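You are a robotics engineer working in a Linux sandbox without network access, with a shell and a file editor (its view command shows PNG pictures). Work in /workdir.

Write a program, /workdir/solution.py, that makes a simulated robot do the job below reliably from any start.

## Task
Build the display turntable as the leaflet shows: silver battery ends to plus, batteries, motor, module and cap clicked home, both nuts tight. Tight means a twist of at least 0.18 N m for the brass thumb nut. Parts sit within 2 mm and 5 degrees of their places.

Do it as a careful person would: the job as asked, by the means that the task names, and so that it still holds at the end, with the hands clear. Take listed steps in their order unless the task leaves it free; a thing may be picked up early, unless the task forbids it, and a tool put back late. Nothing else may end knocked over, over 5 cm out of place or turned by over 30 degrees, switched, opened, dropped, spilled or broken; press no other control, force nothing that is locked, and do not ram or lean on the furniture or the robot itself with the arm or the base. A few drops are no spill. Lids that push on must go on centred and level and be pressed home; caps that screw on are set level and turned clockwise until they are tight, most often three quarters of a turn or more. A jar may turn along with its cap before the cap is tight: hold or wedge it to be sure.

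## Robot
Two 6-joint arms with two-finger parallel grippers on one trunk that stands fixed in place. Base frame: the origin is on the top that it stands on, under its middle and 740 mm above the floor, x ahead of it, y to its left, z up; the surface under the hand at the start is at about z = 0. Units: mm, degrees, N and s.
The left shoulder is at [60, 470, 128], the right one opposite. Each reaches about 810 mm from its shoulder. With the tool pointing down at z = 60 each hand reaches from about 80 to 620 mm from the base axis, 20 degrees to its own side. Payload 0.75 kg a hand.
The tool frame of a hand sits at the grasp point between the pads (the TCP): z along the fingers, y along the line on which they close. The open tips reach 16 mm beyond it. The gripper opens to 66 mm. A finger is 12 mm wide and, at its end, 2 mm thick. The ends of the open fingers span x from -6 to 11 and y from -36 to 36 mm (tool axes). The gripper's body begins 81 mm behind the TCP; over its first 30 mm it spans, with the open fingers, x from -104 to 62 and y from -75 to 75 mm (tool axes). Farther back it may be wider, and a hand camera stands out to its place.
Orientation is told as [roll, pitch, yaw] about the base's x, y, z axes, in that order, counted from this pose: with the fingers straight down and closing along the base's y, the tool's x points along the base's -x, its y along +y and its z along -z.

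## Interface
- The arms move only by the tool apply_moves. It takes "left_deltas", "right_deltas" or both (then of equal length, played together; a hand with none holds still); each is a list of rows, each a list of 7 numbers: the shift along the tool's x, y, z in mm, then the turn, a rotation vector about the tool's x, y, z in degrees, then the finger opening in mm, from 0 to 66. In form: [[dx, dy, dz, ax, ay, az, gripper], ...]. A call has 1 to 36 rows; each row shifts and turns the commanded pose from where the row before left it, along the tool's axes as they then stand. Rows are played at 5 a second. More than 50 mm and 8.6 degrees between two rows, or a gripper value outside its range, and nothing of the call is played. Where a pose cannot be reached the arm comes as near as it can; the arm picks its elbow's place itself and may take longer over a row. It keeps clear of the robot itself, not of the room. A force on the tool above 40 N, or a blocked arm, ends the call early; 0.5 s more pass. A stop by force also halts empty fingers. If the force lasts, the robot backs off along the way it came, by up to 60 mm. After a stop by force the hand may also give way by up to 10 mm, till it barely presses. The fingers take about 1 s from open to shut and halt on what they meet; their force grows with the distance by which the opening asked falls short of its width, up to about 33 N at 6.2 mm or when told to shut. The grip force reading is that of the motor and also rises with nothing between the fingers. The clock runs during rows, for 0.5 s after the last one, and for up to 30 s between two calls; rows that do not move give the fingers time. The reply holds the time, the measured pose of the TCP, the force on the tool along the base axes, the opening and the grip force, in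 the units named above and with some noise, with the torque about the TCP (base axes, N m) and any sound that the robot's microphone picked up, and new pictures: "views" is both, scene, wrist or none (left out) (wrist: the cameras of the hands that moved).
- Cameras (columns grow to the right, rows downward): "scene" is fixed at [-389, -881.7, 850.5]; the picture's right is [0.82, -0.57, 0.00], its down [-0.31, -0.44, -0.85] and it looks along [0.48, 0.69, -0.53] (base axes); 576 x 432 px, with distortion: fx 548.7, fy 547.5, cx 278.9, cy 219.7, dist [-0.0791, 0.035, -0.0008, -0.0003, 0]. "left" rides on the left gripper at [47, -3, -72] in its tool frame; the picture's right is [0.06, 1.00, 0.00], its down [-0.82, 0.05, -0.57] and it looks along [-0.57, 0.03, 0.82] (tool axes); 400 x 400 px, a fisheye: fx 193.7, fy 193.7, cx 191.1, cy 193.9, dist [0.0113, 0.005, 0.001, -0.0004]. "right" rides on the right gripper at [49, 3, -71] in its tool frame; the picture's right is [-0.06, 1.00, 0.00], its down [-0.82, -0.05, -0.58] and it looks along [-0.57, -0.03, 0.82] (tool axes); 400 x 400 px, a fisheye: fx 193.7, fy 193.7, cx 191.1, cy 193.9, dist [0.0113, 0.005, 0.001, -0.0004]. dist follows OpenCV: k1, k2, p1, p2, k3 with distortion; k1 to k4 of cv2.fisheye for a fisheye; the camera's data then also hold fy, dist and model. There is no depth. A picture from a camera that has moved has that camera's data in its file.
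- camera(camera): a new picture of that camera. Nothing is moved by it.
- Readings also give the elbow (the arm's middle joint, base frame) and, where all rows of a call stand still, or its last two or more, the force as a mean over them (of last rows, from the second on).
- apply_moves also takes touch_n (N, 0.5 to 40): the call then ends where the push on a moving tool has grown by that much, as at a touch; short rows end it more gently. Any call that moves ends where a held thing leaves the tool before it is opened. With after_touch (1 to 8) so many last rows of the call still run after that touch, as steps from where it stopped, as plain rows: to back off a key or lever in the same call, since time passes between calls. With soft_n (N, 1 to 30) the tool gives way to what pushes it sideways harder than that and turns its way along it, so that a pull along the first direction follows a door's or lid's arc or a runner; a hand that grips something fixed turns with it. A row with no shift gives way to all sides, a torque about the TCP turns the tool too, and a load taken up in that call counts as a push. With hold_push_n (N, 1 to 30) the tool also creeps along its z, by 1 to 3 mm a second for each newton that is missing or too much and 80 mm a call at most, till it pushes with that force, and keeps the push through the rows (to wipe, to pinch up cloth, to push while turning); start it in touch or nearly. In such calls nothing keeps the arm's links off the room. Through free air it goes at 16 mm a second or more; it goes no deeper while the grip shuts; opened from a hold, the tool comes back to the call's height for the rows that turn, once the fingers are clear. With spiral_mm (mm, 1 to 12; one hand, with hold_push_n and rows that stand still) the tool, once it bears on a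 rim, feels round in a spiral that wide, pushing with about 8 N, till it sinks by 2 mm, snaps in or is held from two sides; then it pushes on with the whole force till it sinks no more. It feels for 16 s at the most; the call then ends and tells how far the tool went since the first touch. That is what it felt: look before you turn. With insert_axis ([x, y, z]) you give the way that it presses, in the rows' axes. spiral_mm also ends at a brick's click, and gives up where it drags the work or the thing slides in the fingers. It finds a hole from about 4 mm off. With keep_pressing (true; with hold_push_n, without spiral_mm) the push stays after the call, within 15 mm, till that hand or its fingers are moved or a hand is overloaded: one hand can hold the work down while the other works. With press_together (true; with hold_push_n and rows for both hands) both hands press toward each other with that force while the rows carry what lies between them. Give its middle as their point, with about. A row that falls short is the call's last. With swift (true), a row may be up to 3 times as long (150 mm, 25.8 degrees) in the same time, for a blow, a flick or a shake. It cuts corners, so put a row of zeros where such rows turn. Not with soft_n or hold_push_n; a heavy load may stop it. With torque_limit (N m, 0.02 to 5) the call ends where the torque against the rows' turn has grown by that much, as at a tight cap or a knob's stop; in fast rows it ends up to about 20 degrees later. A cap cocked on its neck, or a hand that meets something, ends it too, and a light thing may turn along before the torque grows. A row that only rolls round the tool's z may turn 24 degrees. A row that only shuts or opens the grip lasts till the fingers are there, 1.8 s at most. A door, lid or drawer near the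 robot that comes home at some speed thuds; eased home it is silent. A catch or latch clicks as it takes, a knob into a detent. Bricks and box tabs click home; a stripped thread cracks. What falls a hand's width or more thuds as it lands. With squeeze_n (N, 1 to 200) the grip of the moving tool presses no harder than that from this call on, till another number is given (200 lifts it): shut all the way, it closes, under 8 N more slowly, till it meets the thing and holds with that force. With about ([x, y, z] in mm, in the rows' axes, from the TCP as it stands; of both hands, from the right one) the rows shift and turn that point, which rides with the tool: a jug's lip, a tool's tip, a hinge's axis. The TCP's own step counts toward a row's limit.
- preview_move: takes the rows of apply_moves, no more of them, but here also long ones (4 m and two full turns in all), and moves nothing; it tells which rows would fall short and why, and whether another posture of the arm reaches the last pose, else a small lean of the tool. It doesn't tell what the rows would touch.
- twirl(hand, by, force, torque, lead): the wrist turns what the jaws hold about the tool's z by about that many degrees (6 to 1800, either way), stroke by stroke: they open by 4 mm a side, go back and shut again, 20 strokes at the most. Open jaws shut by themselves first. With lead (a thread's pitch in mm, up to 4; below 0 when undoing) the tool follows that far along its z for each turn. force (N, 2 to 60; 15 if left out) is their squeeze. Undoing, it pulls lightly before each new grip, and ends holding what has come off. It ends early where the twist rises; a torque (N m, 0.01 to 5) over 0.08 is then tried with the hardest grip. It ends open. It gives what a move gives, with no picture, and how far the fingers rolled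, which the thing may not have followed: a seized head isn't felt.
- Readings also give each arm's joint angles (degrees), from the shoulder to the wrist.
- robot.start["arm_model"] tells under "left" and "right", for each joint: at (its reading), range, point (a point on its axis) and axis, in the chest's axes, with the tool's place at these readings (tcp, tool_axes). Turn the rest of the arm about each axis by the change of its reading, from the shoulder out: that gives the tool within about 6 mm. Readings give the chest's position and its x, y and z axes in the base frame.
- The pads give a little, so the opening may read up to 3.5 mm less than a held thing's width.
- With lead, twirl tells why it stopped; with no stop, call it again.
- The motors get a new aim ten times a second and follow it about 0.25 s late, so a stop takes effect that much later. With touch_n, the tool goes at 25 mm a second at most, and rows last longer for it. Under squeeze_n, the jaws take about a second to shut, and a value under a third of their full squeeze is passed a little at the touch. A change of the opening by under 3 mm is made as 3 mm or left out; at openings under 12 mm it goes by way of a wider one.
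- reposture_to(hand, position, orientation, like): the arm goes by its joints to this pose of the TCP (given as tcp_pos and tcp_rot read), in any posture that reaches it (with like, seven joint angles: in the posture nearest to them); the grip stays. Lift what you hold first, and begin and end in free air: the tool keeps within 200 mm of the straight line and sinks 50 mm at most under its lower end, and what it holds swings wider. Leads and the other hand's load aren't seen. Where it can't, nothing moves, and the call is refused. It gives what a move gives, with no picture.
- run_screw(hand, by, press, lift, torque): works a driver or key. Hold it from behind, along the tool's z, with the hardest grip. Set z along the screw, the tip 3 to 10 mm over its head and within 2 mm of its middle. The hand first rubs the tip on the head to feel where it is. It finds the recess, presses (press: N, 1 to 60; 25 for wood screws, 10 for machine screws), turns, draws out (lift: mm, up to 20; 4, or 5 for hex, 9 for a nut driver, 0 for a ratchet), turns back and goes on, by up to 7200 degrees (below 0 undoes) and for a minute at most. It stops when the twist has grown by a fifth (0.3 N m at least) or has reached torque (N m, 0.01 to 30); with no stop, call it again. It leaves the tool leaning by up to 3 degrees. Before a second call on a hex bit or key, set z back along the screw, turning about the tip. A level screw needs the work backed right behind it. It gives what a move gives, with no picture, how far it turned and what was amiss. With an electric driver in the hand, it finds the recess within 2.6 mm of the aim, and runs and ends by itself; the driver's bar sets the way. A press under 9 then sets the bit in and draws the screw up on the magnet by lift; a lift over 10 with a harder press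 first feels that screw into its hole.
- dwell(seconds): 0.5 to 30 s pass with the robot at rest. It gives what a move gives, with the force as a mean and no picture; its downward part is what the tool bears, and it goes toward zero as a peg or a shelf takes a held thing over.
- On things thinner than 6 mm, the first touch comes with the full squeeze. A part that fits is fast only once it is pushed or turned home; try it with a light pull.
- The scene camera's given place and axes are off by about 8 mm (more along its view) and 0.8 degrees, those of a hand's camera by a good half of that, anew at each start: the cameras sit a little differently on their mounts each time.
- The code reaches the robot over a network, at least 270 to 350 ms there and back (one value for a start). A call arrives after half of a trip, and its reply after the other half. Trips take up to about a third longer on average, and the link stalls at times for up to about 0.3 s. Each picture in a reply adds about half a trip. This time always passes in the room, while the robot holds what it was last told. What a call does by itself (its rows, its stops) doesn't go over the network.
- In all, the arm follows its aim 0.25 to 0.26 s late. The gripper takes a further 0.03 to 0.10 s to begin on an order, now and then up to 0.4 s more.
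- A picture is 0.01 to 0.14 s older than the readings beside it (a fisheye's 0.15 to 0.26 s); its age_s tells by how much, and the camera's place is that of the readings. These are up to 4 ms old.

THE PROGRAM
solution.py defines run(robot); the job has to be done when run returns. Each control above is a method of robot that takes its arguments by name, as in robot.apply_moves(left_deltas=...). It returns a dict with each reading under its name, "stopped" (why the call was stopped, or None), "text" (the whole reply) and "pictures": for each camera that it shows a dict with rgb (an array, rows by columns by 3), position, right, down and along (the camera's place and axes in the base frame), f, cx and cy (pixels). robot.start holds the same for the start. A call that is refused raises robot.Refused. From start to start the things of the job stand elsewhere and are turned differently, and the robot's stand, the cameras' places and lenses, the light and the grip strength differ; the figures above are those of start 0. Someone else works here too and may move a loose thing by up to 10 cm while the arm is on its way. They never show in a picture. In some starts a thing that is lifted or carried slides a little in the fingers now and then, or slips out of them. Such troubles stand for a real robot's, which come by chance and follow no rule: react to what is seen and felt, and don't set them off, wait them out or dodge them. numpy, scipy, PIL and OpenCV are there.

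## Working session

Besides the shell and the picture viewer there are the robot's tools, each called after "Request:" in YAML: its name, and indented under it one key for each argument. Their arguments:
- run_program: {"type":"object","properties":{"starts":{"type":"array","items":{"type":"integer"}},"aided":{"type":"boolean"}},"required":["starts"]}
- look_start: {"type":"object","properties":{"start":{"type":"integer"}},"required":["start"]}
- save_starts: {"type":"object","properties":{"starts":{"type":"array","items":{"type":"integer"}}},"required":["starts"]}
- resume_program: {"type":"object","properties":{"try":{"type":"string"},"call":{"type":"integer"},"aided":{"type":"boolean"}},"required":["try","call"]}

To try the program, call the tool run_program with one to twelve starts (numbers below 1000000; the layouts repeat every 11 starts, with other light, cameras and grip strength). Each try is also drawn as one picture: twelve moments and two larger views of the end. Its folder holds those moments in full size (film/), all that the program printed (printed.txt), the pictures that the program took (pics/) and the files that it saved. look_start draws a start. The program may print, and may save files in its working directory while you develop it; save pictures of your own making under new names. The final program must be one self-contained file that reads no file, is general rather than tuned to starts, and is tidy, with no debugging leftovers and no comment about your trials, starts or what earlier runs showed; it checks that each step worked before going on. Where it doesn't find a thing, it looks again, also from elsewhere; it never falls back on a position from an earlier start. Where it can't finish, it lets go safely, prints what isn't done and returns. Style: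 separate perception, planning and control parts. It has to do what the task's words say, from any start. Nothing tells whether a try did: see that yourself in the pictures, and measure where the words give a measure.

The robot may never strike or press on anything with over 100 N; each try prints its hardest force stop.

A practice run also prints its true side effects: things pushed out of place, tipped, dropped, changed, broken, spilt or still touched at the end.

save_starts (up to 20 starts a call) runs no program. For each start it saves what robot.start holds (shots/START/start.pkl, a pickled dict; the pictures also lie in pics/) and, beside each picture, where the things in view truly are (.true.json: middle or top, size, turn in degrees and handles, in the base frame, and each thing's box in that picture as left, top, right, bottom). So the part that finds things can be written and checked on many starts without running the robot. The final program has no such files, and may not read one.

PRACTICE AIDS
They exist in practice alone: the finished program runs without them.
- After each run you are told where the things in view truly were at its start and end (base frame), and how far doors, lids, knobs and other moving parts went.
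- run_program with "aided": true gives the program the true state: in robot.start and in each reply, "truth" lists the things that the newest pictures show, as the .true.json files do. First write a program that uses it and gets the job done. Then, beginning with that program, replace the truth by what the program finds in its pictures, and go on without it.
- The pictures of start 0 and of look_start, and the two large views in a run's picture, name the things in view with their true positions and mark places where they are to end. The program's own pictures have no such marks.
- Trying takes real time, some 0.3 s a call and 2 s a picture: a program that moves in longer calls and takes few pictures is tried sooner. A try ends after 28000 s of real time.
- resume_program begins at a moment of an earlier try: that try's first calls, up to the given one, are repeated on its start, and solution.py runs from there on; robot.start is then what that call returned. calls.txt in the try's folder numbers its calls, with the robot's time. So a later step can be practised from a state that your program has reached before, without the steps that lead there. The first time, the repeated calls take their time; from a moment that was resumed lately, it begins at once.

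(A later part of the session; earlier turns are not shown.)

```bash
cd /workdir && cat src/25_workplace.py src/30_perception.py
```

```text
MAT = Shape([box(BOARD_SIZE, 0, BOARD_TOP)])
LEAFLET_STAND = Shape([box((100, 440), -60, 330, (50, 0))])
STAND_PLACE = shift(170, 0, 0) @ pitch(31)  # from the mat's middle
WALL = 640.0                                # to the left of the mat's middle
MAST = Shape([rod(90, 0, 600)])
PEDESTAL = Shape([rod(206, 0, 80), rod(70, 80, 150)])
ROBOT_BODY = [(MAST, np.eye(4)), (PEDESTAL, shift(60, 470, 0)), (PEDESTAL, shift(60, -470, 0))]
GROUND_DOUBT = 2.5


@dataclass(eq=False)
class Part:
    kind: Kind
    pose: np.ndarray
    score: float = 1.0

    @property
    def position(self):
        return self.pose[:3, 3]

    @property
    def middle(self):
        return carry(self.pose, self.kind.patch_middle)

    def overlaps(self, other):
        return length((self.middle - other.middle)[:2]) < max(self.kind.patch, other.kind.patch, 9) + 3


class Workplace:
    """Where everything is, as last seen."""

    def __init__(self, chassis):
        self.chassis = self.mat = chassis
        self.loose, self.built = [], []
        self.mishaps = []  # poses of a hand at which a grip has failed

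    def move_chassis(self, chassis):
        for part in self.built:
            part.pose = chassis @ inverse(self.chassis) @ part.pose
        self.chassis = chassis

    def note(self, parts):
        """Takes in new sightings, in place of what was thought to lie there."""
        self.loose = [old for old in self.loose if not any(map(old.overlaps, parts))] + parts

    def forget(self, part):
        self.loose = [other for other in self.loose if other is not part]

    def needed(self, kind):
        """How many parts of a kind are still to be fitted."""
        return sum(k is kind for k, _ in LEAFLET) - sum(part.kind is kind for part in self.built)

    def candidates(self, kind):
        """The best sightings of a kind, as many as are needed."""
        parts = [part for part in self.loose if part.kind is kind]
        return sorted(parts, key=lambda part: -part.score)[:self.needed(kind)]

    def floor(self, points):
        on_mat = (abs(carry(inverse(self.mat), points)[..., :2]) < BOARD_SIZE / 2).all(-1)
        return BOARD_TOP * on_mat

    def from_wall(self, points):
        return WALL - carry(inverse(self.mat), points)[..., 1]

    def could_lie_at(self, point):
        """Whether a point is on the open bench, off the leaflet and the robot's own feet."""
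        x, y, _ = carry(inverse(self.mat), point)
        on_bench = 40 < point[0] and x < 330 and -560 < y < WALL - 15
        on_leaflet = x > 162 and abs(y) < 228
        on_robot = any(shape.distance(carry(inverse(frame), [point * (X + Y)])) < 4 for shape, frame in ROBOT_BODY)
        return on_bench and not on_leaflet and not on_robot

    def assembly(self):
        return [(CHASSIS, self.chassis)] + [(part.kind.shape, part.pose) for part in self.built]

    def furniture(self):
        return [(LEAFLET_STAND, self.mat @ STAND_PLACE), *ROBOT_BODY]

    def room(self, points, but=None):
        """How far each point is from the nearest thing, up to 40 mm."""
        distance = np.minimum(self.from_wall(points), 40.0)
        loose = [(part.kind.shape, part.pose) for part in self.loose if part is not but]
        for shape, frame in self.assembly() + self.furniture() + loose:
            local = carry(inverse(frame), points)
            near = ((local > shape.skin.min(0) - 40) & (local < shape.skin.max(0) + 40)).all(1)
            if near.any():
                distance[near] = np.minimum(distance[near], shape.distance(local[near]))
        return distance

    def distance(self, points, but=None):
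        """How far each point is from the nearest thing or the ground."""
        local = carry(inverse(self.mat), points) + GROUND_DOUBT * Z
        return np.minimum(self.room(points, but), np.minimum(local[:, 2], MAT.distance(local)))
# =====================================================================================
# Perception
# =====================================================================================

# Hues as log(red / green) + i log(blue / green), counted from the mat's; with the least
# share of its full hue at which a paint is taken for itself.
GREY, WOOD = 0.09 - 0.09j, 0.29 - 0.42j
HUES = {"green": (-0.43 - 0.44j, 0.25), "teal": (-0.7 - 0.04j, 0.22), "blue": (-0.29 + 0.44j, 0.3),
        "red": (1.0 - 0.18j, 0.3), "yellow": (0.3 - 1.1j, 0.55)}


def camera_pose(shot):
    axes = np.array([shot["right"], shot["down"], shot["along"]], float).T
    return pose(Rotation.from_matrix(axes).as_matrix(), shot["position"])


class Picture:
    """A picture of a hand's fisheye camera, with where the hand was."""

    def __init__(self, shot, joints, opening, calibration):
        self.rgb = np.asarray(shot["rgb"])
        self.focal = np.array([shot["f"], shot.get("fy", shot["f"])])
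        self.middle = np.array([shot["cx"], shot["cy"]])
        self.bend = np.r_[np.asarray(shot["dist"], float)[3::-1], 1.0]
        self.joints, self.fingers, self._slopes = joints, Fingers(opening), {}
        self.calibration = calibration
        self.locate(calibration)

    def locate(self, calibration):
        self.hand = calibration.hand(self.joints)
        self.camera = self.hand @ calibration.mount
        self.eye = self.camera[:3, 3]

    def pixels(self, points):
        """Pixels of points that are given in the camera's frame."""
        radius = np.hypot(points[..., 0], points[..., 1])
        angle = np.arctan2(radius, points[..., 2])
        scale = angle * np.polyval(self.bend, angle ** 2) / np.maximum(radius, 1e-9)
        return self.middle + self.focal * points[..., :2] * scale[..., None]

    def project(self, points):
        return self.pixels(carry(inverse(self.camera), points))

    def rays(self, pixels):
        flat = (np.asarray(pixels, float) - self.middle) / self.focal
        bent = angle = np.linalg.norm(flat, axis=-1, keepdims=True)
        for _ in range(5):
            angle = bent / np.polyval(self.bend, angle ** 2)
        rays = np.concatenate([unit(flat) * np.sin(angle), np.cos(angle)], -1)
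        return rays @ self.camera[:3, :3].T

    def at_height(self, pixels, height):
        rays = self.rays(pixels)
        return self.eye + rays * (height - self.eye[2]) / np.minimum(rays[..., 2:], -1e-3)

    def in_frame(self, pixels):
        size = np.array(self.rgb.shape[1::-1])
        inside = ((pixels > 3) & (pixels < size - 4)).all(-1) & (pixels[..., 1] < 0.85 * size[1])
        return inside & (np.linalg.norm(pixels - self.middle, axis=-1) < 200)

    @cached_property
    def clear(self):
        """One where the picture shows the scene, and not the fingers or the lens's rim."""
        grid = np.stack(np.meshgrid(np.arange(1, 400, 4), np.arange(1, 400, 4)), -1) + 0.5
        far = self.eye + 500 * self.rays(grid.reshape(-1, 2))
        back = inverse(self.hand)
        hidden = self.fingers.hides(carry(back, self.eye), carry(back, far), 4.0)
        clear = self.in_frame(grid) & ~hidden.reshape(grid.shape[:2])
        return cv2.resize(np.uint8(clear), self.rgb.shape[1::-1], interpolation=cv2.INTER_NEAREST)

    def plan(self, centre, size, height, scale):
        """A grid on a level plane, with rows along x, and its pixels."""
        axes = [centre[k] + (np.arange(int(size[k] / scale)) + 0.5) * scale - size[k] / 2
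                for k in range(2)]
        points = np.stack([*np.meshgrid(*axes, indexing="ij"),
                           np.full((len(axes[0]), len(axes[1])), float(height))], -1)
        return points, np.float32(self.project(points))

    def paint(self, name, pixels):
        """How much these pixels, given in rows, look like a paint: from 0 to 1."""
        rgb = cv2.remap(self.rgb, np.float32(pixels), None, cv2.INTER_LINEAR).astype(np.float32)
        tone = np.log(rgb + 4) - np.float32(self.calibration.mat_tone)
        hue = (tone[..., 0] - tone[..., 1]) + 1j * (tone[..., 2] - tone[..., 1])
        if name in HUES:
            full, least = HUES[name]
            share = (hue - GREY) / (full - GREY) * (1 + 0.5 * ramp(np.median(rgb, -1), 215, 245))
            return ramp(share.real, least, least + 0.15) * ramp(abs(np.angle(share)), 0.52, 0.32)
        share = hue / WOOD
        grey = ramp(share.real, 0.07, 0.18) * ramp(share.real, 0.8, 0.5) * ramp(abs(share.imag), 0.3, 0.18)
        if name == "black":
            return grey * ramp(tone.mean(-1), 0.0, -0.3) * ramp(share.imag, -0.03, 0.05)
        return np.maximum(grey * ramp(tone.mean(-1), -1.0, -0.65), ramp(rgb.min(-1), 215, 240))

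    def shows(self, pixels):
        return cv2.remap(self.clear, np.float32(pixels), None, cv2.INTER_NEAREST) > 0

    def slopes(self, blur):
        """Gradients of the linear light, and the gain that turns them into grey levels."""
        if blur not in self._slopes:
            light = cv2.GaussianBlur((self.rgb.astype(np.float32) / 255) ** 2.2, (0, 0), blur)
            level = cv2.GaussianBlur(light, (0, 0), 1.0).mean(2) + 0.005
            self._slopes[blur] = (cv2.Scharr(light, -1, 1, 0) / 32, cv2.Scharr(light, -1, 0, 1) / 32,
                                  255 / 2.2 * level ** (1 / 2.2 - 1) * np.hypot(1, blur - 0.5))
        return self._slopes[blur]

    def edges_near(self, pixels, normals, reach, blur):
        """For each pixel, how far along its normal an edge lies, and how sure that is."""
        steps = np.arange(-int(5 * max(reach, 1)), int(5 * max(reach, 1)) + 1) * 0.5
        line = np.float32(pixels[:, None] + steps[:, None] * normals[:, None])
        dx, dy, gain = (cv2.remap(layer, line, None, cv2.INTER_CUBIC) for layer in self.slopes(blur))
        nx, ny = np.float32(normals[:, None, :1]), np.float32(normals[:, None, 1:])
        across = np.linalg.norm(dx * nx + dy * ny, axis=2)
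        along = np.linalg.norm(dy * nx - dx * ny, axis=2)
        before, here, after = across[:, :-2], across[:, 1:-1], across[:, 2:]
        peak = (here > before) & (here >= after)
        place = steps[1:-1] + peak * 0.25 * (before - after) / np.minimum(
            before - 2 * here + after, -1e-9)
        strength = np.maximum(((across - 1.5 * along) * gain)[:, 1:-1] - 2, 0)
        weight = peak * strength / (strength + 6) * np.exp(-0.5 * (place / reach) ** 2)
        total = weight.sum(1)
        return (weight * place).sum(1) / (total + 1e-9), total / (total + 0.2)


@dataclass
class Fit:
    """A shape's pose as found in pictures."""
    pose: np.ndarray
    score: float
    information: np.ndarray
    points: int


def visible_contour(shape, frame, picture, hiders):
    """The edge points of a shape at that pose which the picture can show."""
    contour = shape.contour(carry(inverse(frame), picture.eye))
    points = carry(frame, contour[0])
    seen = picture.in_frame(picture.project(points))
    if not isinstance(shape, Fingers):
        for hider, place in [(picture.fingers, picture.hand), *hiders]:
            back = inverse(place)
            seen[seen] = ~hider.hides(carry(back, picture.eye), carry(back, points[seen]), 1.2)
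    return [column[seen] for column in contour]


def edge_equations(contour, frame, picture, reach, grain=0.0):
    """Offsets of the picture's edges from the contour, their weights and their Jacobian.

    Its columns are the pose's six-vector, and a swelling of the outline by light and shade.
    """
    points, tangents, outward = contour[:3]
    to_camera = inverse(picture.camera) @ frame
    local = carry(to_camera, points)
    pixels = picture.pixels(local)
    slopes = np.stack([picture.pixels(local + 0.1 * axis) - pixels
                       for axis in to_camera[:3, :3].T], -1) * 10
    along = unit(np.einsum("nij,nj->ni", slopes, tangents))
    normals = np.c_[-along[:, 1], along[:, 0]]
    blur = max(0.5, round(2 * grain * picture.focal[0] / length(local.mean(0))) / 2)
    offsets, weights = picture.edges_near(pixels, normals, reach, blur)
    pull = np.einsum("ni,nij->nj", normals, slopes)
    swell = np.linalg.norm(pull, axis=1) * np.sign((pull * outward).sum(1))
    return offsets, weights, np.c_[pull, np.cross(points, pull) * RAD, swell]


def fit_shape(shape, guess, pictures, spread, reaches=(3, 2, 1.4, 1, 0.8), hiders=(), start=None,
              pivot=None):
    """Moves a shape from a guess onto the edges in the pictures.

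    `spread` is how far the guess may be off, along and about its own axes or those of a pivot.
    """
    frame = guess if start is None else start
    offset = np.eye(4) if pivot is None else inverse(pivot) @ guess
    to_pivot = np.kron(np.eye(2), offset[:3, :3])
    to_pivot[:3, 3:] = np.cross(offset[:3, 3], offset[:3, :3].T).T * RAD
    prior = to_pivot.T / np.square(spread, dtype=float) @ to_pivot
    information, found = np.zeros((6, 6)), np.zeros(0)
    for reach in reaches:
        contours = [(visible_contour(shape, frame, p, hiders), p) for p in pictures]
        contours = [(contour, p) for contour, p in contours if len(contour[0]) > 5]
        if not contours:
            return Fit(frame, 0.0, np.zeros((6, 6)), 0)
        for _ in range(2):
            offsets, found, jacobian = map(np.concatenate, zip(
                *(edge_equations(contour, frame, p, reach, shape.grain) for contour, p in contours)))
            weighted = jacobian.T * found / max(reach, 1) ** 2
            normal = weighted @ jacobian
            weighted = weighted[:6] - np.outer(normal[6, :6], weighted[6]) / (normal[6, 6] + shape.swell ** -2)
            information = weighted @ jacobian[:, :6]
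            back = np.kron(np.eye(2), frame[:3, :3].T @ guess[:3, :3])
            step = np.linalg.solve(information + back @ prior @ back.T,
                                   weighted @ offsets - back @ prior @ gap(guess, frame))
            frame = frame @ nudge(step)
    return Fit(frame, float(found.mean()), information, len(found))


def chassis_guesses(picture):
    """Rough poses of the chassis: a dark deck in a pale surround, with a teal socket."""
    scale = 2.5
    points, pixels = picture.plan((350, 20), (560, 760), DECK, scale)
    rgb, clear = cv2.remap(picture.rgb, pixels, None, cv2.INTER_LINEAR), picture.shows(pixels)
    if clear.sum() < 2000:
        return []
    tone = np.log(rgb.astype(np.float32) + 8)
    bright = tone.mean(2)
    dark = np.clip((np.percentile(bright[clear], 70) - 0.22 - bright) / 0.15, -1, 1) * clear
    teal = tone[..., 1] - tone[..., 0]
    teal = cv2.GaussianBlur(np.clip((teal - cv2.medianBlur(np.uint8(np.clip(
        teal * 100 + 128, 0, 255)), 15) / np.float32(100) + 1.28) / 0.15, 0, 1) * clear, (0, 0), 3)
    grid = np.stack(np.meshgrid(*[(np.arange(121) - 60) * scale] * 2, indexing="ij"), -1)
    guesses = []
    for yaw in range(0, 360, 8):
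        local = grid @ turn(Z * yaw)[:2, :2]
        beyond = (abs(local) - (75, 95)).max(-1)
        deck = np.float32((beyond < 0) & (beyond > -35)) - ((beyond > 0) & (beyond < 25))
        socket = np.float32((abs(local - (53, 19.5)) < (12, 18)).all(-1))
        score = (cv2.filter2D(np.float32(dark), -1, deck / abs(deck).sum())
                 + 2 * cv2.filter2D(np.float32(teal), -1, socket / socket.sum()))
        best = np.unravel_index(score.argmax(), score.shape)
        guesses.append((score[best], shift(*points[best][:2], 0) @ spin(yaw)))
    return [guess for _, guess in sorted(guesses, key=lambda item: -item[0])[:4]]


def search_chassis(picture, guesses):
    """The best fit of the chassis from rough guesses, or None."""
    fits = []
    for guess in guesses:
        for step in ((0, 0), (8, 0), (-8, 0), (0, 8), (0, -8)):
            fits.append(fit_shape(CHASSIS, guess @ shift(*step, 0), [picture], (30, 30, 10, 4, 4, 8),
                                  (7, 5, 4, 3, 2, 1.4, 1, 0.8)))
            if fits[-1].score > 0.62 and fits[-1].points > 250:
                return fits[-1]
    best = max(fits, key=lambda fit: fit.score * (fit.points > 250), default=None)
    return best if best and best.score > 0.5 and best.points > 250 else None


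def commonest_tone(tones):
    hues = tones - tones.mean(1, keepdims=True)
    usual = np.median(hues, 0)
    for spread in (0.1, 0.05, 0.03, 0.03):
        weights = np.exp(-0.5 * np.square((hues - usual) / spread).sum(1)) + 1e-12
        usual = weights @ hues / weights.sum()
    return weights @ tones / weights.sum()


class Calibration:
    """What an arm's readings are off by, learnt from pictures of the chassis and the fingers.

    The unknowns are the six joints' zeros, the camera's seat, and the chassis's x, y and yaw.
    """

    SPREAD = np.array([0.01, 1.0, 1.0, 3, 3, 3, 4, 4, 4, 0.4, 0.4, 0.4, 1e3, 1e3, 1e2])

    def __init__(self, chain, mount):
        self.chain, self.given_mount = chain, mount
        self.chassis_views, self.finger_views, self.mat_samples = [], [], []
        self.mat_tone = None
        self.adopt(np.zeros(15))

    def adopt(self, values):
        self.values = values
        self.zeros = values[:6]
        self.mount = self.given_mount @ nudge(values[6:12])
        self.chassis = shift(values[12], values[13], 0) @ spin(values[14])

    def hand(self, joints):
        return self.chain.forward(joints + self.zeros)

    @staticmethod
    def _whitener(fit, noise):
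        """Weights for a fit's six-vector, given noise that the picture knows nothing of."""
        cover = np.linalg.inv(fit.information + 1e-6 * np.eye(6)) + np.diag(np.square(noise))
        return np.linalg.cholesky(np.linalg.inv(cover)).T

    def add_chassis(self, picture, fit):
        if not self.chassis_views:
            self.adopt(np.r_[self.values[:12], fit.pose[:2, 3], heading(fit.pose[:3, 0])])
        self.chassis_views.append((picture.joints, inverse(picture.camera) @ fit.pose,
                                   self._whitener(fit, [0.2] * 3 + [0.06] * 3)))
        grid = itertools.product(np.linspace(-140, 140, 29), np.linspace(-300, 300, 61), [BOARD_TOP])
        around = [point for point in grid if abs(point[0]) > 90 or abs(point[1]) > 110]
        pixels = np.float32(picture.project(carry(fit.pose, around))[None])
        colours = cv2.remap(picture.rgb, pixels, None, cv2.INTER_LINEAR)[picture.shows(pixels)]
        self.mat_samples.append(np.log(colours + 4.0))
        self.mat_tone = commonest_tone(np.vstack(self.mat_samples))

    def add_fingers(self, picture, fit):
        self.finger_views.append((inverse(picture.camera) @ fit.pose,
                                  self._whitener(fit, [0.3] * 3 + [0.3] * 3)))

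    def solve(self):
        def residuals(values):
            self.adopt(values)
            parts = [values / self.SPREAD]
            for joints, seen, weights in self.chassis_views:
                parts.append(weights @ gap(self.hand(joints) @ self.mount @ seen, self.chassis))
            for seen, weights in self.finger_views:
                parts.append(weights @ gap(self.mount @ seen, np.eye(4)))
            return np.concatenate(parts)

        values = self.values
        for round_ in range(4):
            errors = residuals(values)
            slopes = np.stack([residuals(values + 1e-3 * way) - errors
                               for way in np.eye(len(values))], 1) / 1e-3
            weights = np.ones(len(errors))
            for _ in range(4 if round_ else 1):
                step = -np.linalg.solve(slopes.T * weights @ slopes, slopes.T * weights @ errors)
                weights[len(values):] = 1 / (1 + ((errors + slopes @ step)[len(values):] / 3) ** 2)
            values = values + step
        self.adopt(values)


def find_fingers(picture):
    """Where the fingers truly are before the camera, or None."""
    starts = [picture.hand @ shift(x, y, 0) for x in (0, 4, -4) for y in (0, 4, -4)]
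    fits = [fit_shape(picture.fingers, picture.hand, [picture], (5, 5, 5, 0.5, 0.5, 0.5),
                      (6, 4, 3, 2, 1.4, 1), start=start) for start in starts]
    best = max(fits, key=lambda fit: fit.score)
    return best if best.score > 0.5 else None
```

```bash
cd /workdir && cat src/35_finding.py src/40_planning.py
```

```text
# Large parts first, since they explain what would pass for small ones; look-alikes together.
SEARCH_ORDER = [(PLATTER,), (RED,), (BLUE,), (PLATE,), (WHITE,), (BATTERY,), (MODULE,),
                (YELLOW, NUT, MOTOR), (CAP, BALL)]
CLOSE_RANGE = 115.0


@dataclass
class Blob:
    """A patch of paint in a picture."""
    picture: Picture
    point: np.ndarray
    strength: float

    def at_height(self, height):
        eye = self.picture.eye
        return eye + (self.point - eye) * (height - eye[2]) / (self.point[2] - eye[2])

    def shows_any(self, things):
        """Whether the line of sight to the blob meets one of these things."""
        line = self.at_height(np.arange(-4.0, self.picture.eye[2], 2)[:, None])
        return any(shape.distance(carry(inverse(frame), line)).min() < 3 for shape, frame in things)


def find_blobs(picture, kind, height=16.0):
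    """Patches of the paint and the size that a kind of part has."""
    above = picture.eye[2] - height
    scale = max(above / 170, kind.patch / 9)
    points, pixels = picture.plan(picture.eye, [2.6 * above] * 2, height, scale)
    paint = picture.paint(kind.paint, pixels) * picture.shows(pixels)
    radius = kind.patch / scale
    inner = cv2.GaussianBlur(np.float32(paint), (0, 0), 0.5 * radius)
    around = [cv2.warpAffine(inner, np.c_[np.eye(2), 1.8 * radius * way[:2]], inner.shape[::-1])
              for way in circle(8)]
    strength = inner - np.max([a + b for a, b in zip(around[:4], around[4:])], 0) / 2
    peaks = (inner == cv2.dilate(inner, np.ones((2 * int(radius) + 1,) * 2))) & (strength > 0.25)
    return [Blob(picture, point, float(value)) for point, value in zip(points[peaks], strength[peaks])]


def likeness(kind, frame, picture, paints=None):
    """How well the picture shows a kind's paints where they would be: up to 1."""
    value = 1.0
    for paint in paints or kind.spots:
        pixels = picture.project(carry(frame, kind.spots[paint]))[None]
        shown = picture.shows(pixels)
        share = picture.paint(paint, pixels)[shown].mean() if shown.any() else 0.25
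        value *= 0.4 + 0.6 * min(share / 0.65, 1)
    return value


def doubt(kind, across, along, tilt, yaw):
    """The spread for a fit of a kind of part; turns that do not show get none."""
    return (across, across, along, 0.01 if kind in (BATTERY, BALL) else tilt,
            0.01 if kind is BALL else tilt, 0.01 if kind.symmetry == 24 else yaw)


def rest_poses(workplace, kind, blob, tumbled):
    """Poses in which a part may lie if that blob is its patch, each with how unsure it is.

    A part stands upright, leans on the mat's edge or, if it has tumbled, lies on its side.
    """
    patch = kind.patch_middle
    yaws = [0] if kind.is_round else range(0, 360, 24)

    def resting(rotation, floor):
        lowest = (kind.shape.skin @ rotation[2]).min() if rotation[2, 2] < 1 else 0
        return pose(rotation, blob.at_height(floor - lowest + rotation[2] @ patch) - rotation @ patch)

    local = carry(inverse(workplace.mat), blob.point)[:2]
    beyond = abs(local) - BOARD_SIZE / 2
    floors = [floor for floor, sign in ((BOARD_TOP, 1), (0.0, -1)) if sign * beyond.max() < 14]
    if tumbled:
        return [(resting(turn(Z * yaw) @ turn(Y * 90), floor), (4, 4, 4, 10, 1, 0.01))
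                for floor in floors for yaw in range(0, 360, 30)]
    poses = [(resting(turn(Z * yaw), floor), doubt(kind, 4, 1.5, 0.3, 12))
             for floor in floors for yaw in yaws]
    for axis in (0, 1):
        if -10 < beyond[axis] < kind.radius + 10 and beyond[1 - axis] < kind.radius and kind is not BALL:
            hinge = np.cross(Z, workplace.mat[:3, axis] * np.sign(local[axis]))
            steepest = min(np.arcsin(min(BOARD_TOP / (0.85 * kind.radius), 1)) / RAD, 52)
            for tilt in np.arange(steepest, 0.4 * steepest, -13):
                poses += [(resting(turn(hinge * tilt) @ turn(Z * yaw), 0.0), doubt(kind, 4, 2, 7, 12))
                          for yaw in yaws]
    return poses


def recognise(workplace, kind, blob, pictures, tumbled=False):
    """The part of that kind whose pose best explains a blob."""
    poses = rest_poses(workplace, kind, blob, tumbled)
    looks = [likeness(kind, guess, blob.picture) for guess, _ in poses]
    pixel = length(blob.point - blob.picture.eye) / blob.picture.focal[0]
    reaches = np.clip(np.array([4, 3, 2, 1.4, 1, 0.8]) * np.clip(kind.patch / 12 / pixel, 0.4, 1.6), 0.8, 7)
    parts = []
    for (guess, spread), look in zip(poses, looks):
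        if look > max(looks) - 0.25 or kind.is_round:
            fit = fit_shape(kind.shape, guess, pictures, spread, reaches)
            score = fit.score * max(likeness(kind, fit.pose, picture) for picture in pictures)
            score *= ramp(blob.strength, -0.1, 0.55) * (1 if tilt_of(guess) < 1 else 0.93)
            parts.append(Part(kind, fit.pose, score))
    return max(parts, key=lambda part: part.score)


def sight(workplace, kind, pictures, known, spot):
    """Parts of one kind that pictures seem to show, apart from the known things."""
    blobs = [blob for picture in pictures for blob in find_blobs(picture, kind)
             if workplace.could_lie_at(blob.point)
             and (spot is None or length((blob.point - spot)[:2]) < CLOSE_RANGE)]
    blobs.sort(key=lambda blob: -blob.strength / length(blob.point - blob.picture.eye))
    tried, parts = [], []
    for blob in blobs:
        again = sum(length(blob.point - point) < kind.patch + 6 for point in tried)
        if again < 2 and len(tried) < (20 if kind is BALL else 10) and not blob.shows_any(known):
            tried.append(blob.point)
            views = [blob.picture] if spot is None else pictures
            parts.append(recognise(workplace, kind, blob, views))
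            if parts[-1].score < 0.6 and kind is CAP:
                parts.append(recognise(workplace, kind, blob, views, tumbled=True))
    return [part for part in parts if part.score > kind.least_score]


def take_stock(workplace, pictures, kinds, spot=None):
    """The loose parts of these kinds that pictures show.

    Pictures that one arm took of one spot are used together; else each is judged by itself.
    """
    found, unjudged = [], list(SEARCH_ORDER)
    for group in SEARCH_ORDER:
        unjudged.remove(group)
        if set(group) & set(kinds):
            later = [kind for other in unjudged if set(other) & set(kinds) for kind in other]
            others = [part for part in workplace.loose if part.kind not in (*group, *later)]
            known = workplace.assembly() + workplace.furniture() + [
                (part.kind.shape, part.pose) for part in others + found]
            parts = [part for kind in group if workplace.needed(kind)
                     for part in sight(workplace, kind, pictures, known, spot)]
            for part in sorted(parts, key=lambda part: -part.score):
                if not any(part.overlaps(other) for other in found if other.kind in group):
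                    found.append(part)
    return found


def track(part, picture):
    """Brings a part's pose up to date; tells whether the picture shows it about where it was."""
    fit = fit_shape(part.kind.shape, part.pose, [picture], doubt(part.kind, 2.5, 0.4, 0.6, 5))
    score = fit.score * likeness(part.kind, fit.pose, picture, [part.kind.paint])
    log("  track", gap(part.pose, fit.pose), fit.score, score, fit.points)
    found = score > 0.28 and length(gap(part.pose, fit.pose)[:3]) < 4
    if found:
        part.pose = fit.pose
    return found


def squared_up(kind, held):
    """A part's pose in the hand once the closing jaws have brought it into line."""
    closing = held[1, :3]
    across = unit(closing * (Y if kind.grip_turns == 2 else X + Y))
    rotation = held[:3, :3] @ turn_between(across, closing)
    middle = carry(inverse(held), Fingers.PAD) * Z
    return pose(rotation, carry(held, middle) * (X + Z) - rotation @ middle)


def find_in_hand(kind, grasp, picture):
    """How a part sits between the jaws, and whether it has slid or swung from that grasp."""
    guess, pads = picture.hand @ grasp, picture.hand @ shift(*Fingers.PAD)
    firm = fit_shape(kind.shape, guess, [picture], (0.6, 0.3, 0.5, 0.5, 1, 1), (2, 1.4, 1, 0.8), pivot=pads)
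    starts = [picture.hand @ shift(x, 0, z) @ grasp for x, z in ((0, 0), (4, 0), (-4, 0), (0, 5))]
    slid = max((fit_shape(kind.shape, guess, [picture], (4, 0.4, 4, 1, 10, 3), (4, 3, 2, 1.4, 1, 0.8),
                          start=start, pivot=pads) for start in starts), key=lambda fit: fit.score)
    log("  inhand", *(f"{gap(pads, f.pose @ inverse(guess) @ pads)} {f.score:.2f}" for f in (firm, slid)), firm.points)
    has_slid = slid.score > max(firm.score + 0.14, 0.4)
    return inverse(picture.hand) @ (slid if has_slid else firm).pose, has_slid


def refit_chassis(workplace, pictures, hiders=()):
    """The chassis's pose in newer pictures, or None if they do not show it about where it was."""
    fit = fit_shape(CHASSIS, workplace.chassis, pictures, (2, 2, 0.3, 0.1, 0.1, 1),
                    hiders=[*workplace.assembly()[1:], *hiders])
    log("  chassis", gap(workplace.chassis, fit.pose), fit.score, fit.points)
    level = shift(*fit.pose[:3, 3]) @ spin(heading(fit.pose[:3, 0]))
    return level if fit.score > 0.4 and fit.points > 100 else None


def find_in_seat(workplace, kind, seat, pictures):
    """The fit of a part that should be in its seat."""
    place = workplace.chassis @ seat
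    fit = fit_shape(kind.shape, place, pictures, doubt(kind, 2, 2, 3, 4), hiders=workplace.assembly())
    log("  seated", gap(place, fit.pose), fit.score, max(likeness(kind, fit.pose, p) for p in pictures), fit.points)
    return fit


def find_square(red_gear, pictures):
    """How the square on the red gear's shaft is turned in the gear's frame."""
    fits = [fit_shape(SQUARE_SHAFT, red_gear @ spin(yaw), pictures, (1, 1, 1, 0.3, 0.3, 10), (2, 1.4, 1, 0.8))
            for yaw in range(0, 90, 15)]
    log("  square", [(round(f.score, 2), round(heading(f.pose[:3, 0]) % 90, 1)) for f in fits])
    return max(fits, key=lambda fit: fit.score).pose
# =====================================================================================
# Planning
# =====================================================================================

PAD = Fingers.PAD
LEANS = (0, 7, -7, 14, -14, 21, -21, 28, -28, 36, -36, 45, -45, 55, -55)
HAND_BODY = np.array([(x, y, -78.0) for x in np.linspace(-104, 66, 11) for y in np.linspace(-75, 75, 9)]
                     + [(x, y, z) for x in (-104, 80) for y in (-75, 0, 75) for z in (-115, -170)]
                     + [(x, y, -62.0) for x in (35, 50, 65) for y in (-18, 0, 18)])
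RELAY_COST = 5.0


@lru_cache
def hand_points(opening):
    """Points on the hand, and the room that each needs."""
    points = np.vstack([Fingers(opening).surface(), HAND_BODY])
    return points, np.clip(1.0 + 0.07 * (Fingers.TIP_Z - points[:, 2]), 1.0, 8.0)


def hand_clearance(workplace, hand, opening, but=None):
    points, room = hand_points(round(opening))
    return float((workplace.distance(carry(hand, points), but) - room).min())


def widest_opening(workplace, hand, kind, margins, but=None):
    """A part's width with the first of these margins that leaves the fingers clear."""
    openings = [min(kind.width + margin, 66) for margin in margins]
    return next((opening for opening in openings if hand_clearance(workplace, hand, opening, but) > 2.5),
                openings[-1])


def elbow_room(workplace, arm, joints):
    return workplace.from_wall(arm.chain.elbow_corners(joints)).min() - 14


def posture(workplace, arm, hand):
    """The joint angles for a pose, or None if it is out of reach or the elbow has no room."""
    joints = arm.solve(hand)
    return joints if joints is not None and elbow_room(workplace, arm, joints) > 0 else None


def outward(arm, point):
    return unit((point - arm.chain.shoulder) * (X + Y))


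def roll_of(arm, hand):
    """How far a hand is turned from the arm's own direction."""
    return wrap(heading(np.cross(hand[:3, 1], Z)) - heading(outward(arm, hand[:3, 3])))


def aimed(arm, point, offset, roll, lean=(0, 0, 0)):
    """The pose of a hand that points down, rolled and leant, with a point at that offset from it."""
    rotation = turn(lean) @ turn(Z * (heading(outward(arm, point)) + roll)) @ POINTING_DOWN
    return pose(rotation, point - rotation @ offset)


def rest_pose(arm):
    return pose(POINTING_DOWN, arm.chain.shoulder + (280, -30 * np.sign(arm.chain.shoulder[1]), 92))


def viewpoint(workplace, arm, point, offset, roll, lean=(0, 0, 0)):
    """A clear pose that is as near as can be to the aimed one, or None."""
    changes = itertools.product((0, 8, -8, 16, -16, 24, -24, 32, 40), (0, 30, -30), (0, 25, 50))
    for tip, swing, back in sorted(changes, key=lambda c: abs(c[0]) + 0.5 * abs(c[1]) + 0.6 * c[2]):
        hand = aimed(arm, point, offset + back * Z, roll + swing, lean + tip * np.cross(outward(arm, point), Z))
        if (arm.chain.stretch(hand) < 0.97 and hand_clearance(workplace, hand, 66) > 10
                and posture(workplace, arm, hand) is not None and not arm.meets_own_body(hand)):
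            return hand
    return None


def survey_points(workplace, stagger):
    """Points of the bench to look at, in rows across the mat."""
    points = []
    for row, y in enumerate(np.arange(-400, 560, 180) + 90 * stagger):
        xs = np.array([-170, -10, 140]) + 45 * stagger
        points += [carry(workplace.mat, (x, y, BOARD_TOP)) for x in xs[::(-1) ** row]
                   if abs(y) > 130 or x < -80]
    return points


def grip_of(kind, yaw, lean):
    """The hand's pose in a part's frame."""
    height = kind.tips + 7 * abs(np.sin(lean * RAD)) + (Fingers.TIP_Z - PAD[2]) * np.cos(lean * RAD)
    return spin(yaw) @ shift(0, 0, height) @ pitch(lean) @ pose(POINTING_DOWN) @ shift(*-PAD)


def strain(arm, hand):
    """A quick measure of how awkward a pose is for an arm."""
    stretch = arm.chain.stretch(moved(hand, 20 * Z))
    if stretch > 0.988:
        return np.inf
    roll = roll_of(arm, hand)
    return ((max(stretch - 0.89, 0) / 0.05) ** 2 + (angle_between(hand[:3, 2], -Z) / 16) ** 2
            + (roll / 150) ** 2 + (max(abs(roll) - 140, 0) / 15) ** 2)


def crowding(workplace, arm, hand, opening, but=None, slack=0.0):
    """A measure of how near the hand comes to other things; infinite if it cannot be there."""
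    raised = moved(hand, 15 * Z)
    clearance = hand_clearance(workplace, hand, opening, but)
    if (clearance < -slack or posture(workplace, arm, raised) is None or arm.solve(hand) is None
            or any(arm.meets_own_body(moved(hand, up * Z)) for up in (0, 22, 45))):
        return np.inf
    above = hand_clearance(workplace, raised, opening, but)
    mishaps = sum(abs(gap(hand, other)).max() < 12 for other in workplace.mishaps)
    return 3 * max(1 - clearance / 2, 0) ** 2 + 6 * max(1 - above / 10, 0) ** 2 + 2 * mishaps


def easiest(workplace, arm, hands, opening, but=None, slack=0.0):
    """The cost of the best of these poses of the hand, and that pose or None."""
    best = np.inf, None
    for cost, hand in sorted(((strain(arm, hand), hand) for hand in hands), key=lambda item: item[0]):
        if cost >= best[0]:
            break
        cost += crowding(workplace, arm, hand, opening, but, slack)
        if cost < best[0]:
            best = cost, hand
    return best


def turns_of(target, symmetry):
    return [target @ spin(k * 360 / symmetry) for k in range(symmetry)]


@dataclass
class Carry:
    """A way to take a part somewhere: to its seat or, for another grip, to a stopover."""
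    cost: float = np.inf
    grip: np.ndarray = None
    stopover: np.ndarray = None


def plan_carry(workplace, arm, part, target, symmetry, bound=np.inf, but=None):
    """The grip with which an arm best takes a part to a target pose or a symmetric one."""
    kind, best, but = part.kind, Carry(bound), but or part
    yaws = np.arange(kind.grip_turns) * 360 / kind.grip_turns
    options = []
    for lean in LEANS:
        for first in yaws[yaws < 360 / symmetry]:
            grips = [grip_of(kind, yaw, lean) for yaw in yaws[(yaws - first) % (360 / symmetry) == 0]]
            ends = ([part.pose @ grip for grip in grips],
                    [turned @ grips[0] for turned in turns_of(target, symmetry)])
            least = sum(min(strain(arm, hand) for hand in hands) for hands in ends)
            options.append((least + (lean / 20) ** 2, lean, ends))
    for least, lean, (takes, puts) in sorted(options, key=lambda option: option[0]):
        if least >= best.cost:
            break
        taking, hand = easiest(workplace, arm, takes, kind.width + 9, but)
        if taking < best.cost:
            cost = taking + easiest(workplace, arm, puts, kind.width + 6, but)[0] + (lean / 20) ** 2
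            if cost < best.cost:
                best = Carry(cost, inverse(part.pose) @ hand)
    return best if best.grip is not None else Carry()


def free_spots(workplace, part, arms):
    """Level places before the robot with room for a part; those that suit these arms come first."""
    radius, spots = max(part.kind.radius, 16), []
    disc = np.vstack([share * radius * circle(16) for share in (0.3, 0.65, 1)])
    for x, y in itertools.product(np.arange(115, 480, 12), np.arange(-120, 121, 15)):
        floors = workplace.floor((x, y, 0) + (radius + 6) * circle(16))
        spot = np.array([x, y, floors[0]])
        cost = sum(strain(arm, aimed(arm, spot, 20 * Z, 0)) for arm in arms)
        if np.ptp(floors) == 0 and cost < np.inf and workplace.could_lie_at(spot + radius * X):
            room = workplace.room(spot + disc + 6 * Z, part).min()
            if room > 7:
                spots.append((cost + 3 * (1 - room / 40) ** 2 + (max(170 - x, 0) / 60) ** 2, spot))
    chosen = []
    for _, spot in sorted(spots, key=lambda item: item[0]):
        if all(length(spot - other) > 30 for other in chosen):
            chosen.append(spot)
    return [shift(*spot) for spot in chosen]


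def plan_delivery(workplace, arm, arms, part, target):
    """How an arm best starts a part on its way to a target, straight or by way of a stopover."""
    symmetry = part.kind.symmetry
    best = plan_carry(workplace, arm, part, target, symmetry)
    for second in arms:
        for spot in free_spots(workplace, part, {arm, second})[:3] if best.cost > RELAY_COST + 1 else ():
            bound = best.cost - RELAY_COST
            last = plan_carry(workplace, second, Part(part.kind, spot), target, symmetry, bound, part)
            if last.cost < bound:
                first = plan_carry(workplace, arm, part, spot, 24, bound - last.cost)
                if first.cost < np.inf:
                    best = Carry(first.cost + last.cost + RELAY_COST, first.grip, spot)
    return best


def within_reach(workplace, arm, hand):
    """That pose, or else the nearest one toward or away from the shoulder that the arm can take."""
    away = outward(arm, hand[:3, 3])
    for _ in range(60):
        if arm.chain.stretch(hand) > 0.985:
            hand = moved(hand, -4 * away)
        elif arm.chain.stretch(hand) < 0.75 and posture(workplace, arm, hand) is None:
            hand = moved(hand, 8 * away)
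        else:
            break
    return hand


def loaded_clearance(workplace, arm, hand, opening):
    """How clear of everything a hand and what it holds would be at that pose."""
    if arm.load is None:
        return hand_clearance(workplace, hand, opening)
    skin = carry(hand @ arm.held, arm.load.shape.skin)
    return min(hand_clearance(workplace, hand, arm.width), workplace.distance(skin).min())


def plan_travel(workplace, arm, goal, opening):
    """Joint angles along the lowest way to a pose that keeps the hand and its load clear."""
    start = arm.hand
    needed = min(loaded_clearance(workplace, arm, end, opening) for end in (start, goal)) - 1
    best = -np.inf, None
    low, high = sorted((start[2, 3], goal[2, 3]))
    for height in [low, *(high + np.arange(0, 180, 20))]:
        stops = [within_reach(workplace, arm, moved(end, (height - end[2, 3]) * Z))
                 for end in (start, goal) if height > end[2, 3] + 3] + [goal]
        way = arm.route(stops)
        if way is None:
            continue
        margin = np.inf
        for joints in way:
            hand = arm.calibration.hand(joints)
            aside = min(length((hand - end)[:2, 3]) + length(gap(hand, end)[3:]) for end in (start, goal))
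            margin = min(margin, elbow_room(workplace, arm, joints) + 4,
                         loaded_clearance(workplace, arm, hand, opening) - min(needed + 0.5 * aside, 22))
        if margin >= 0:
            return way
        best = max(best, (margin, way), key=lambda item: item[0])
    log("  tight travel", best[0])
    if best[0] < -12:
        raise Trouble(f"the {arm.side} arm finds no clear way to {goal[:3, 3].round()}")
    return best[1]
```

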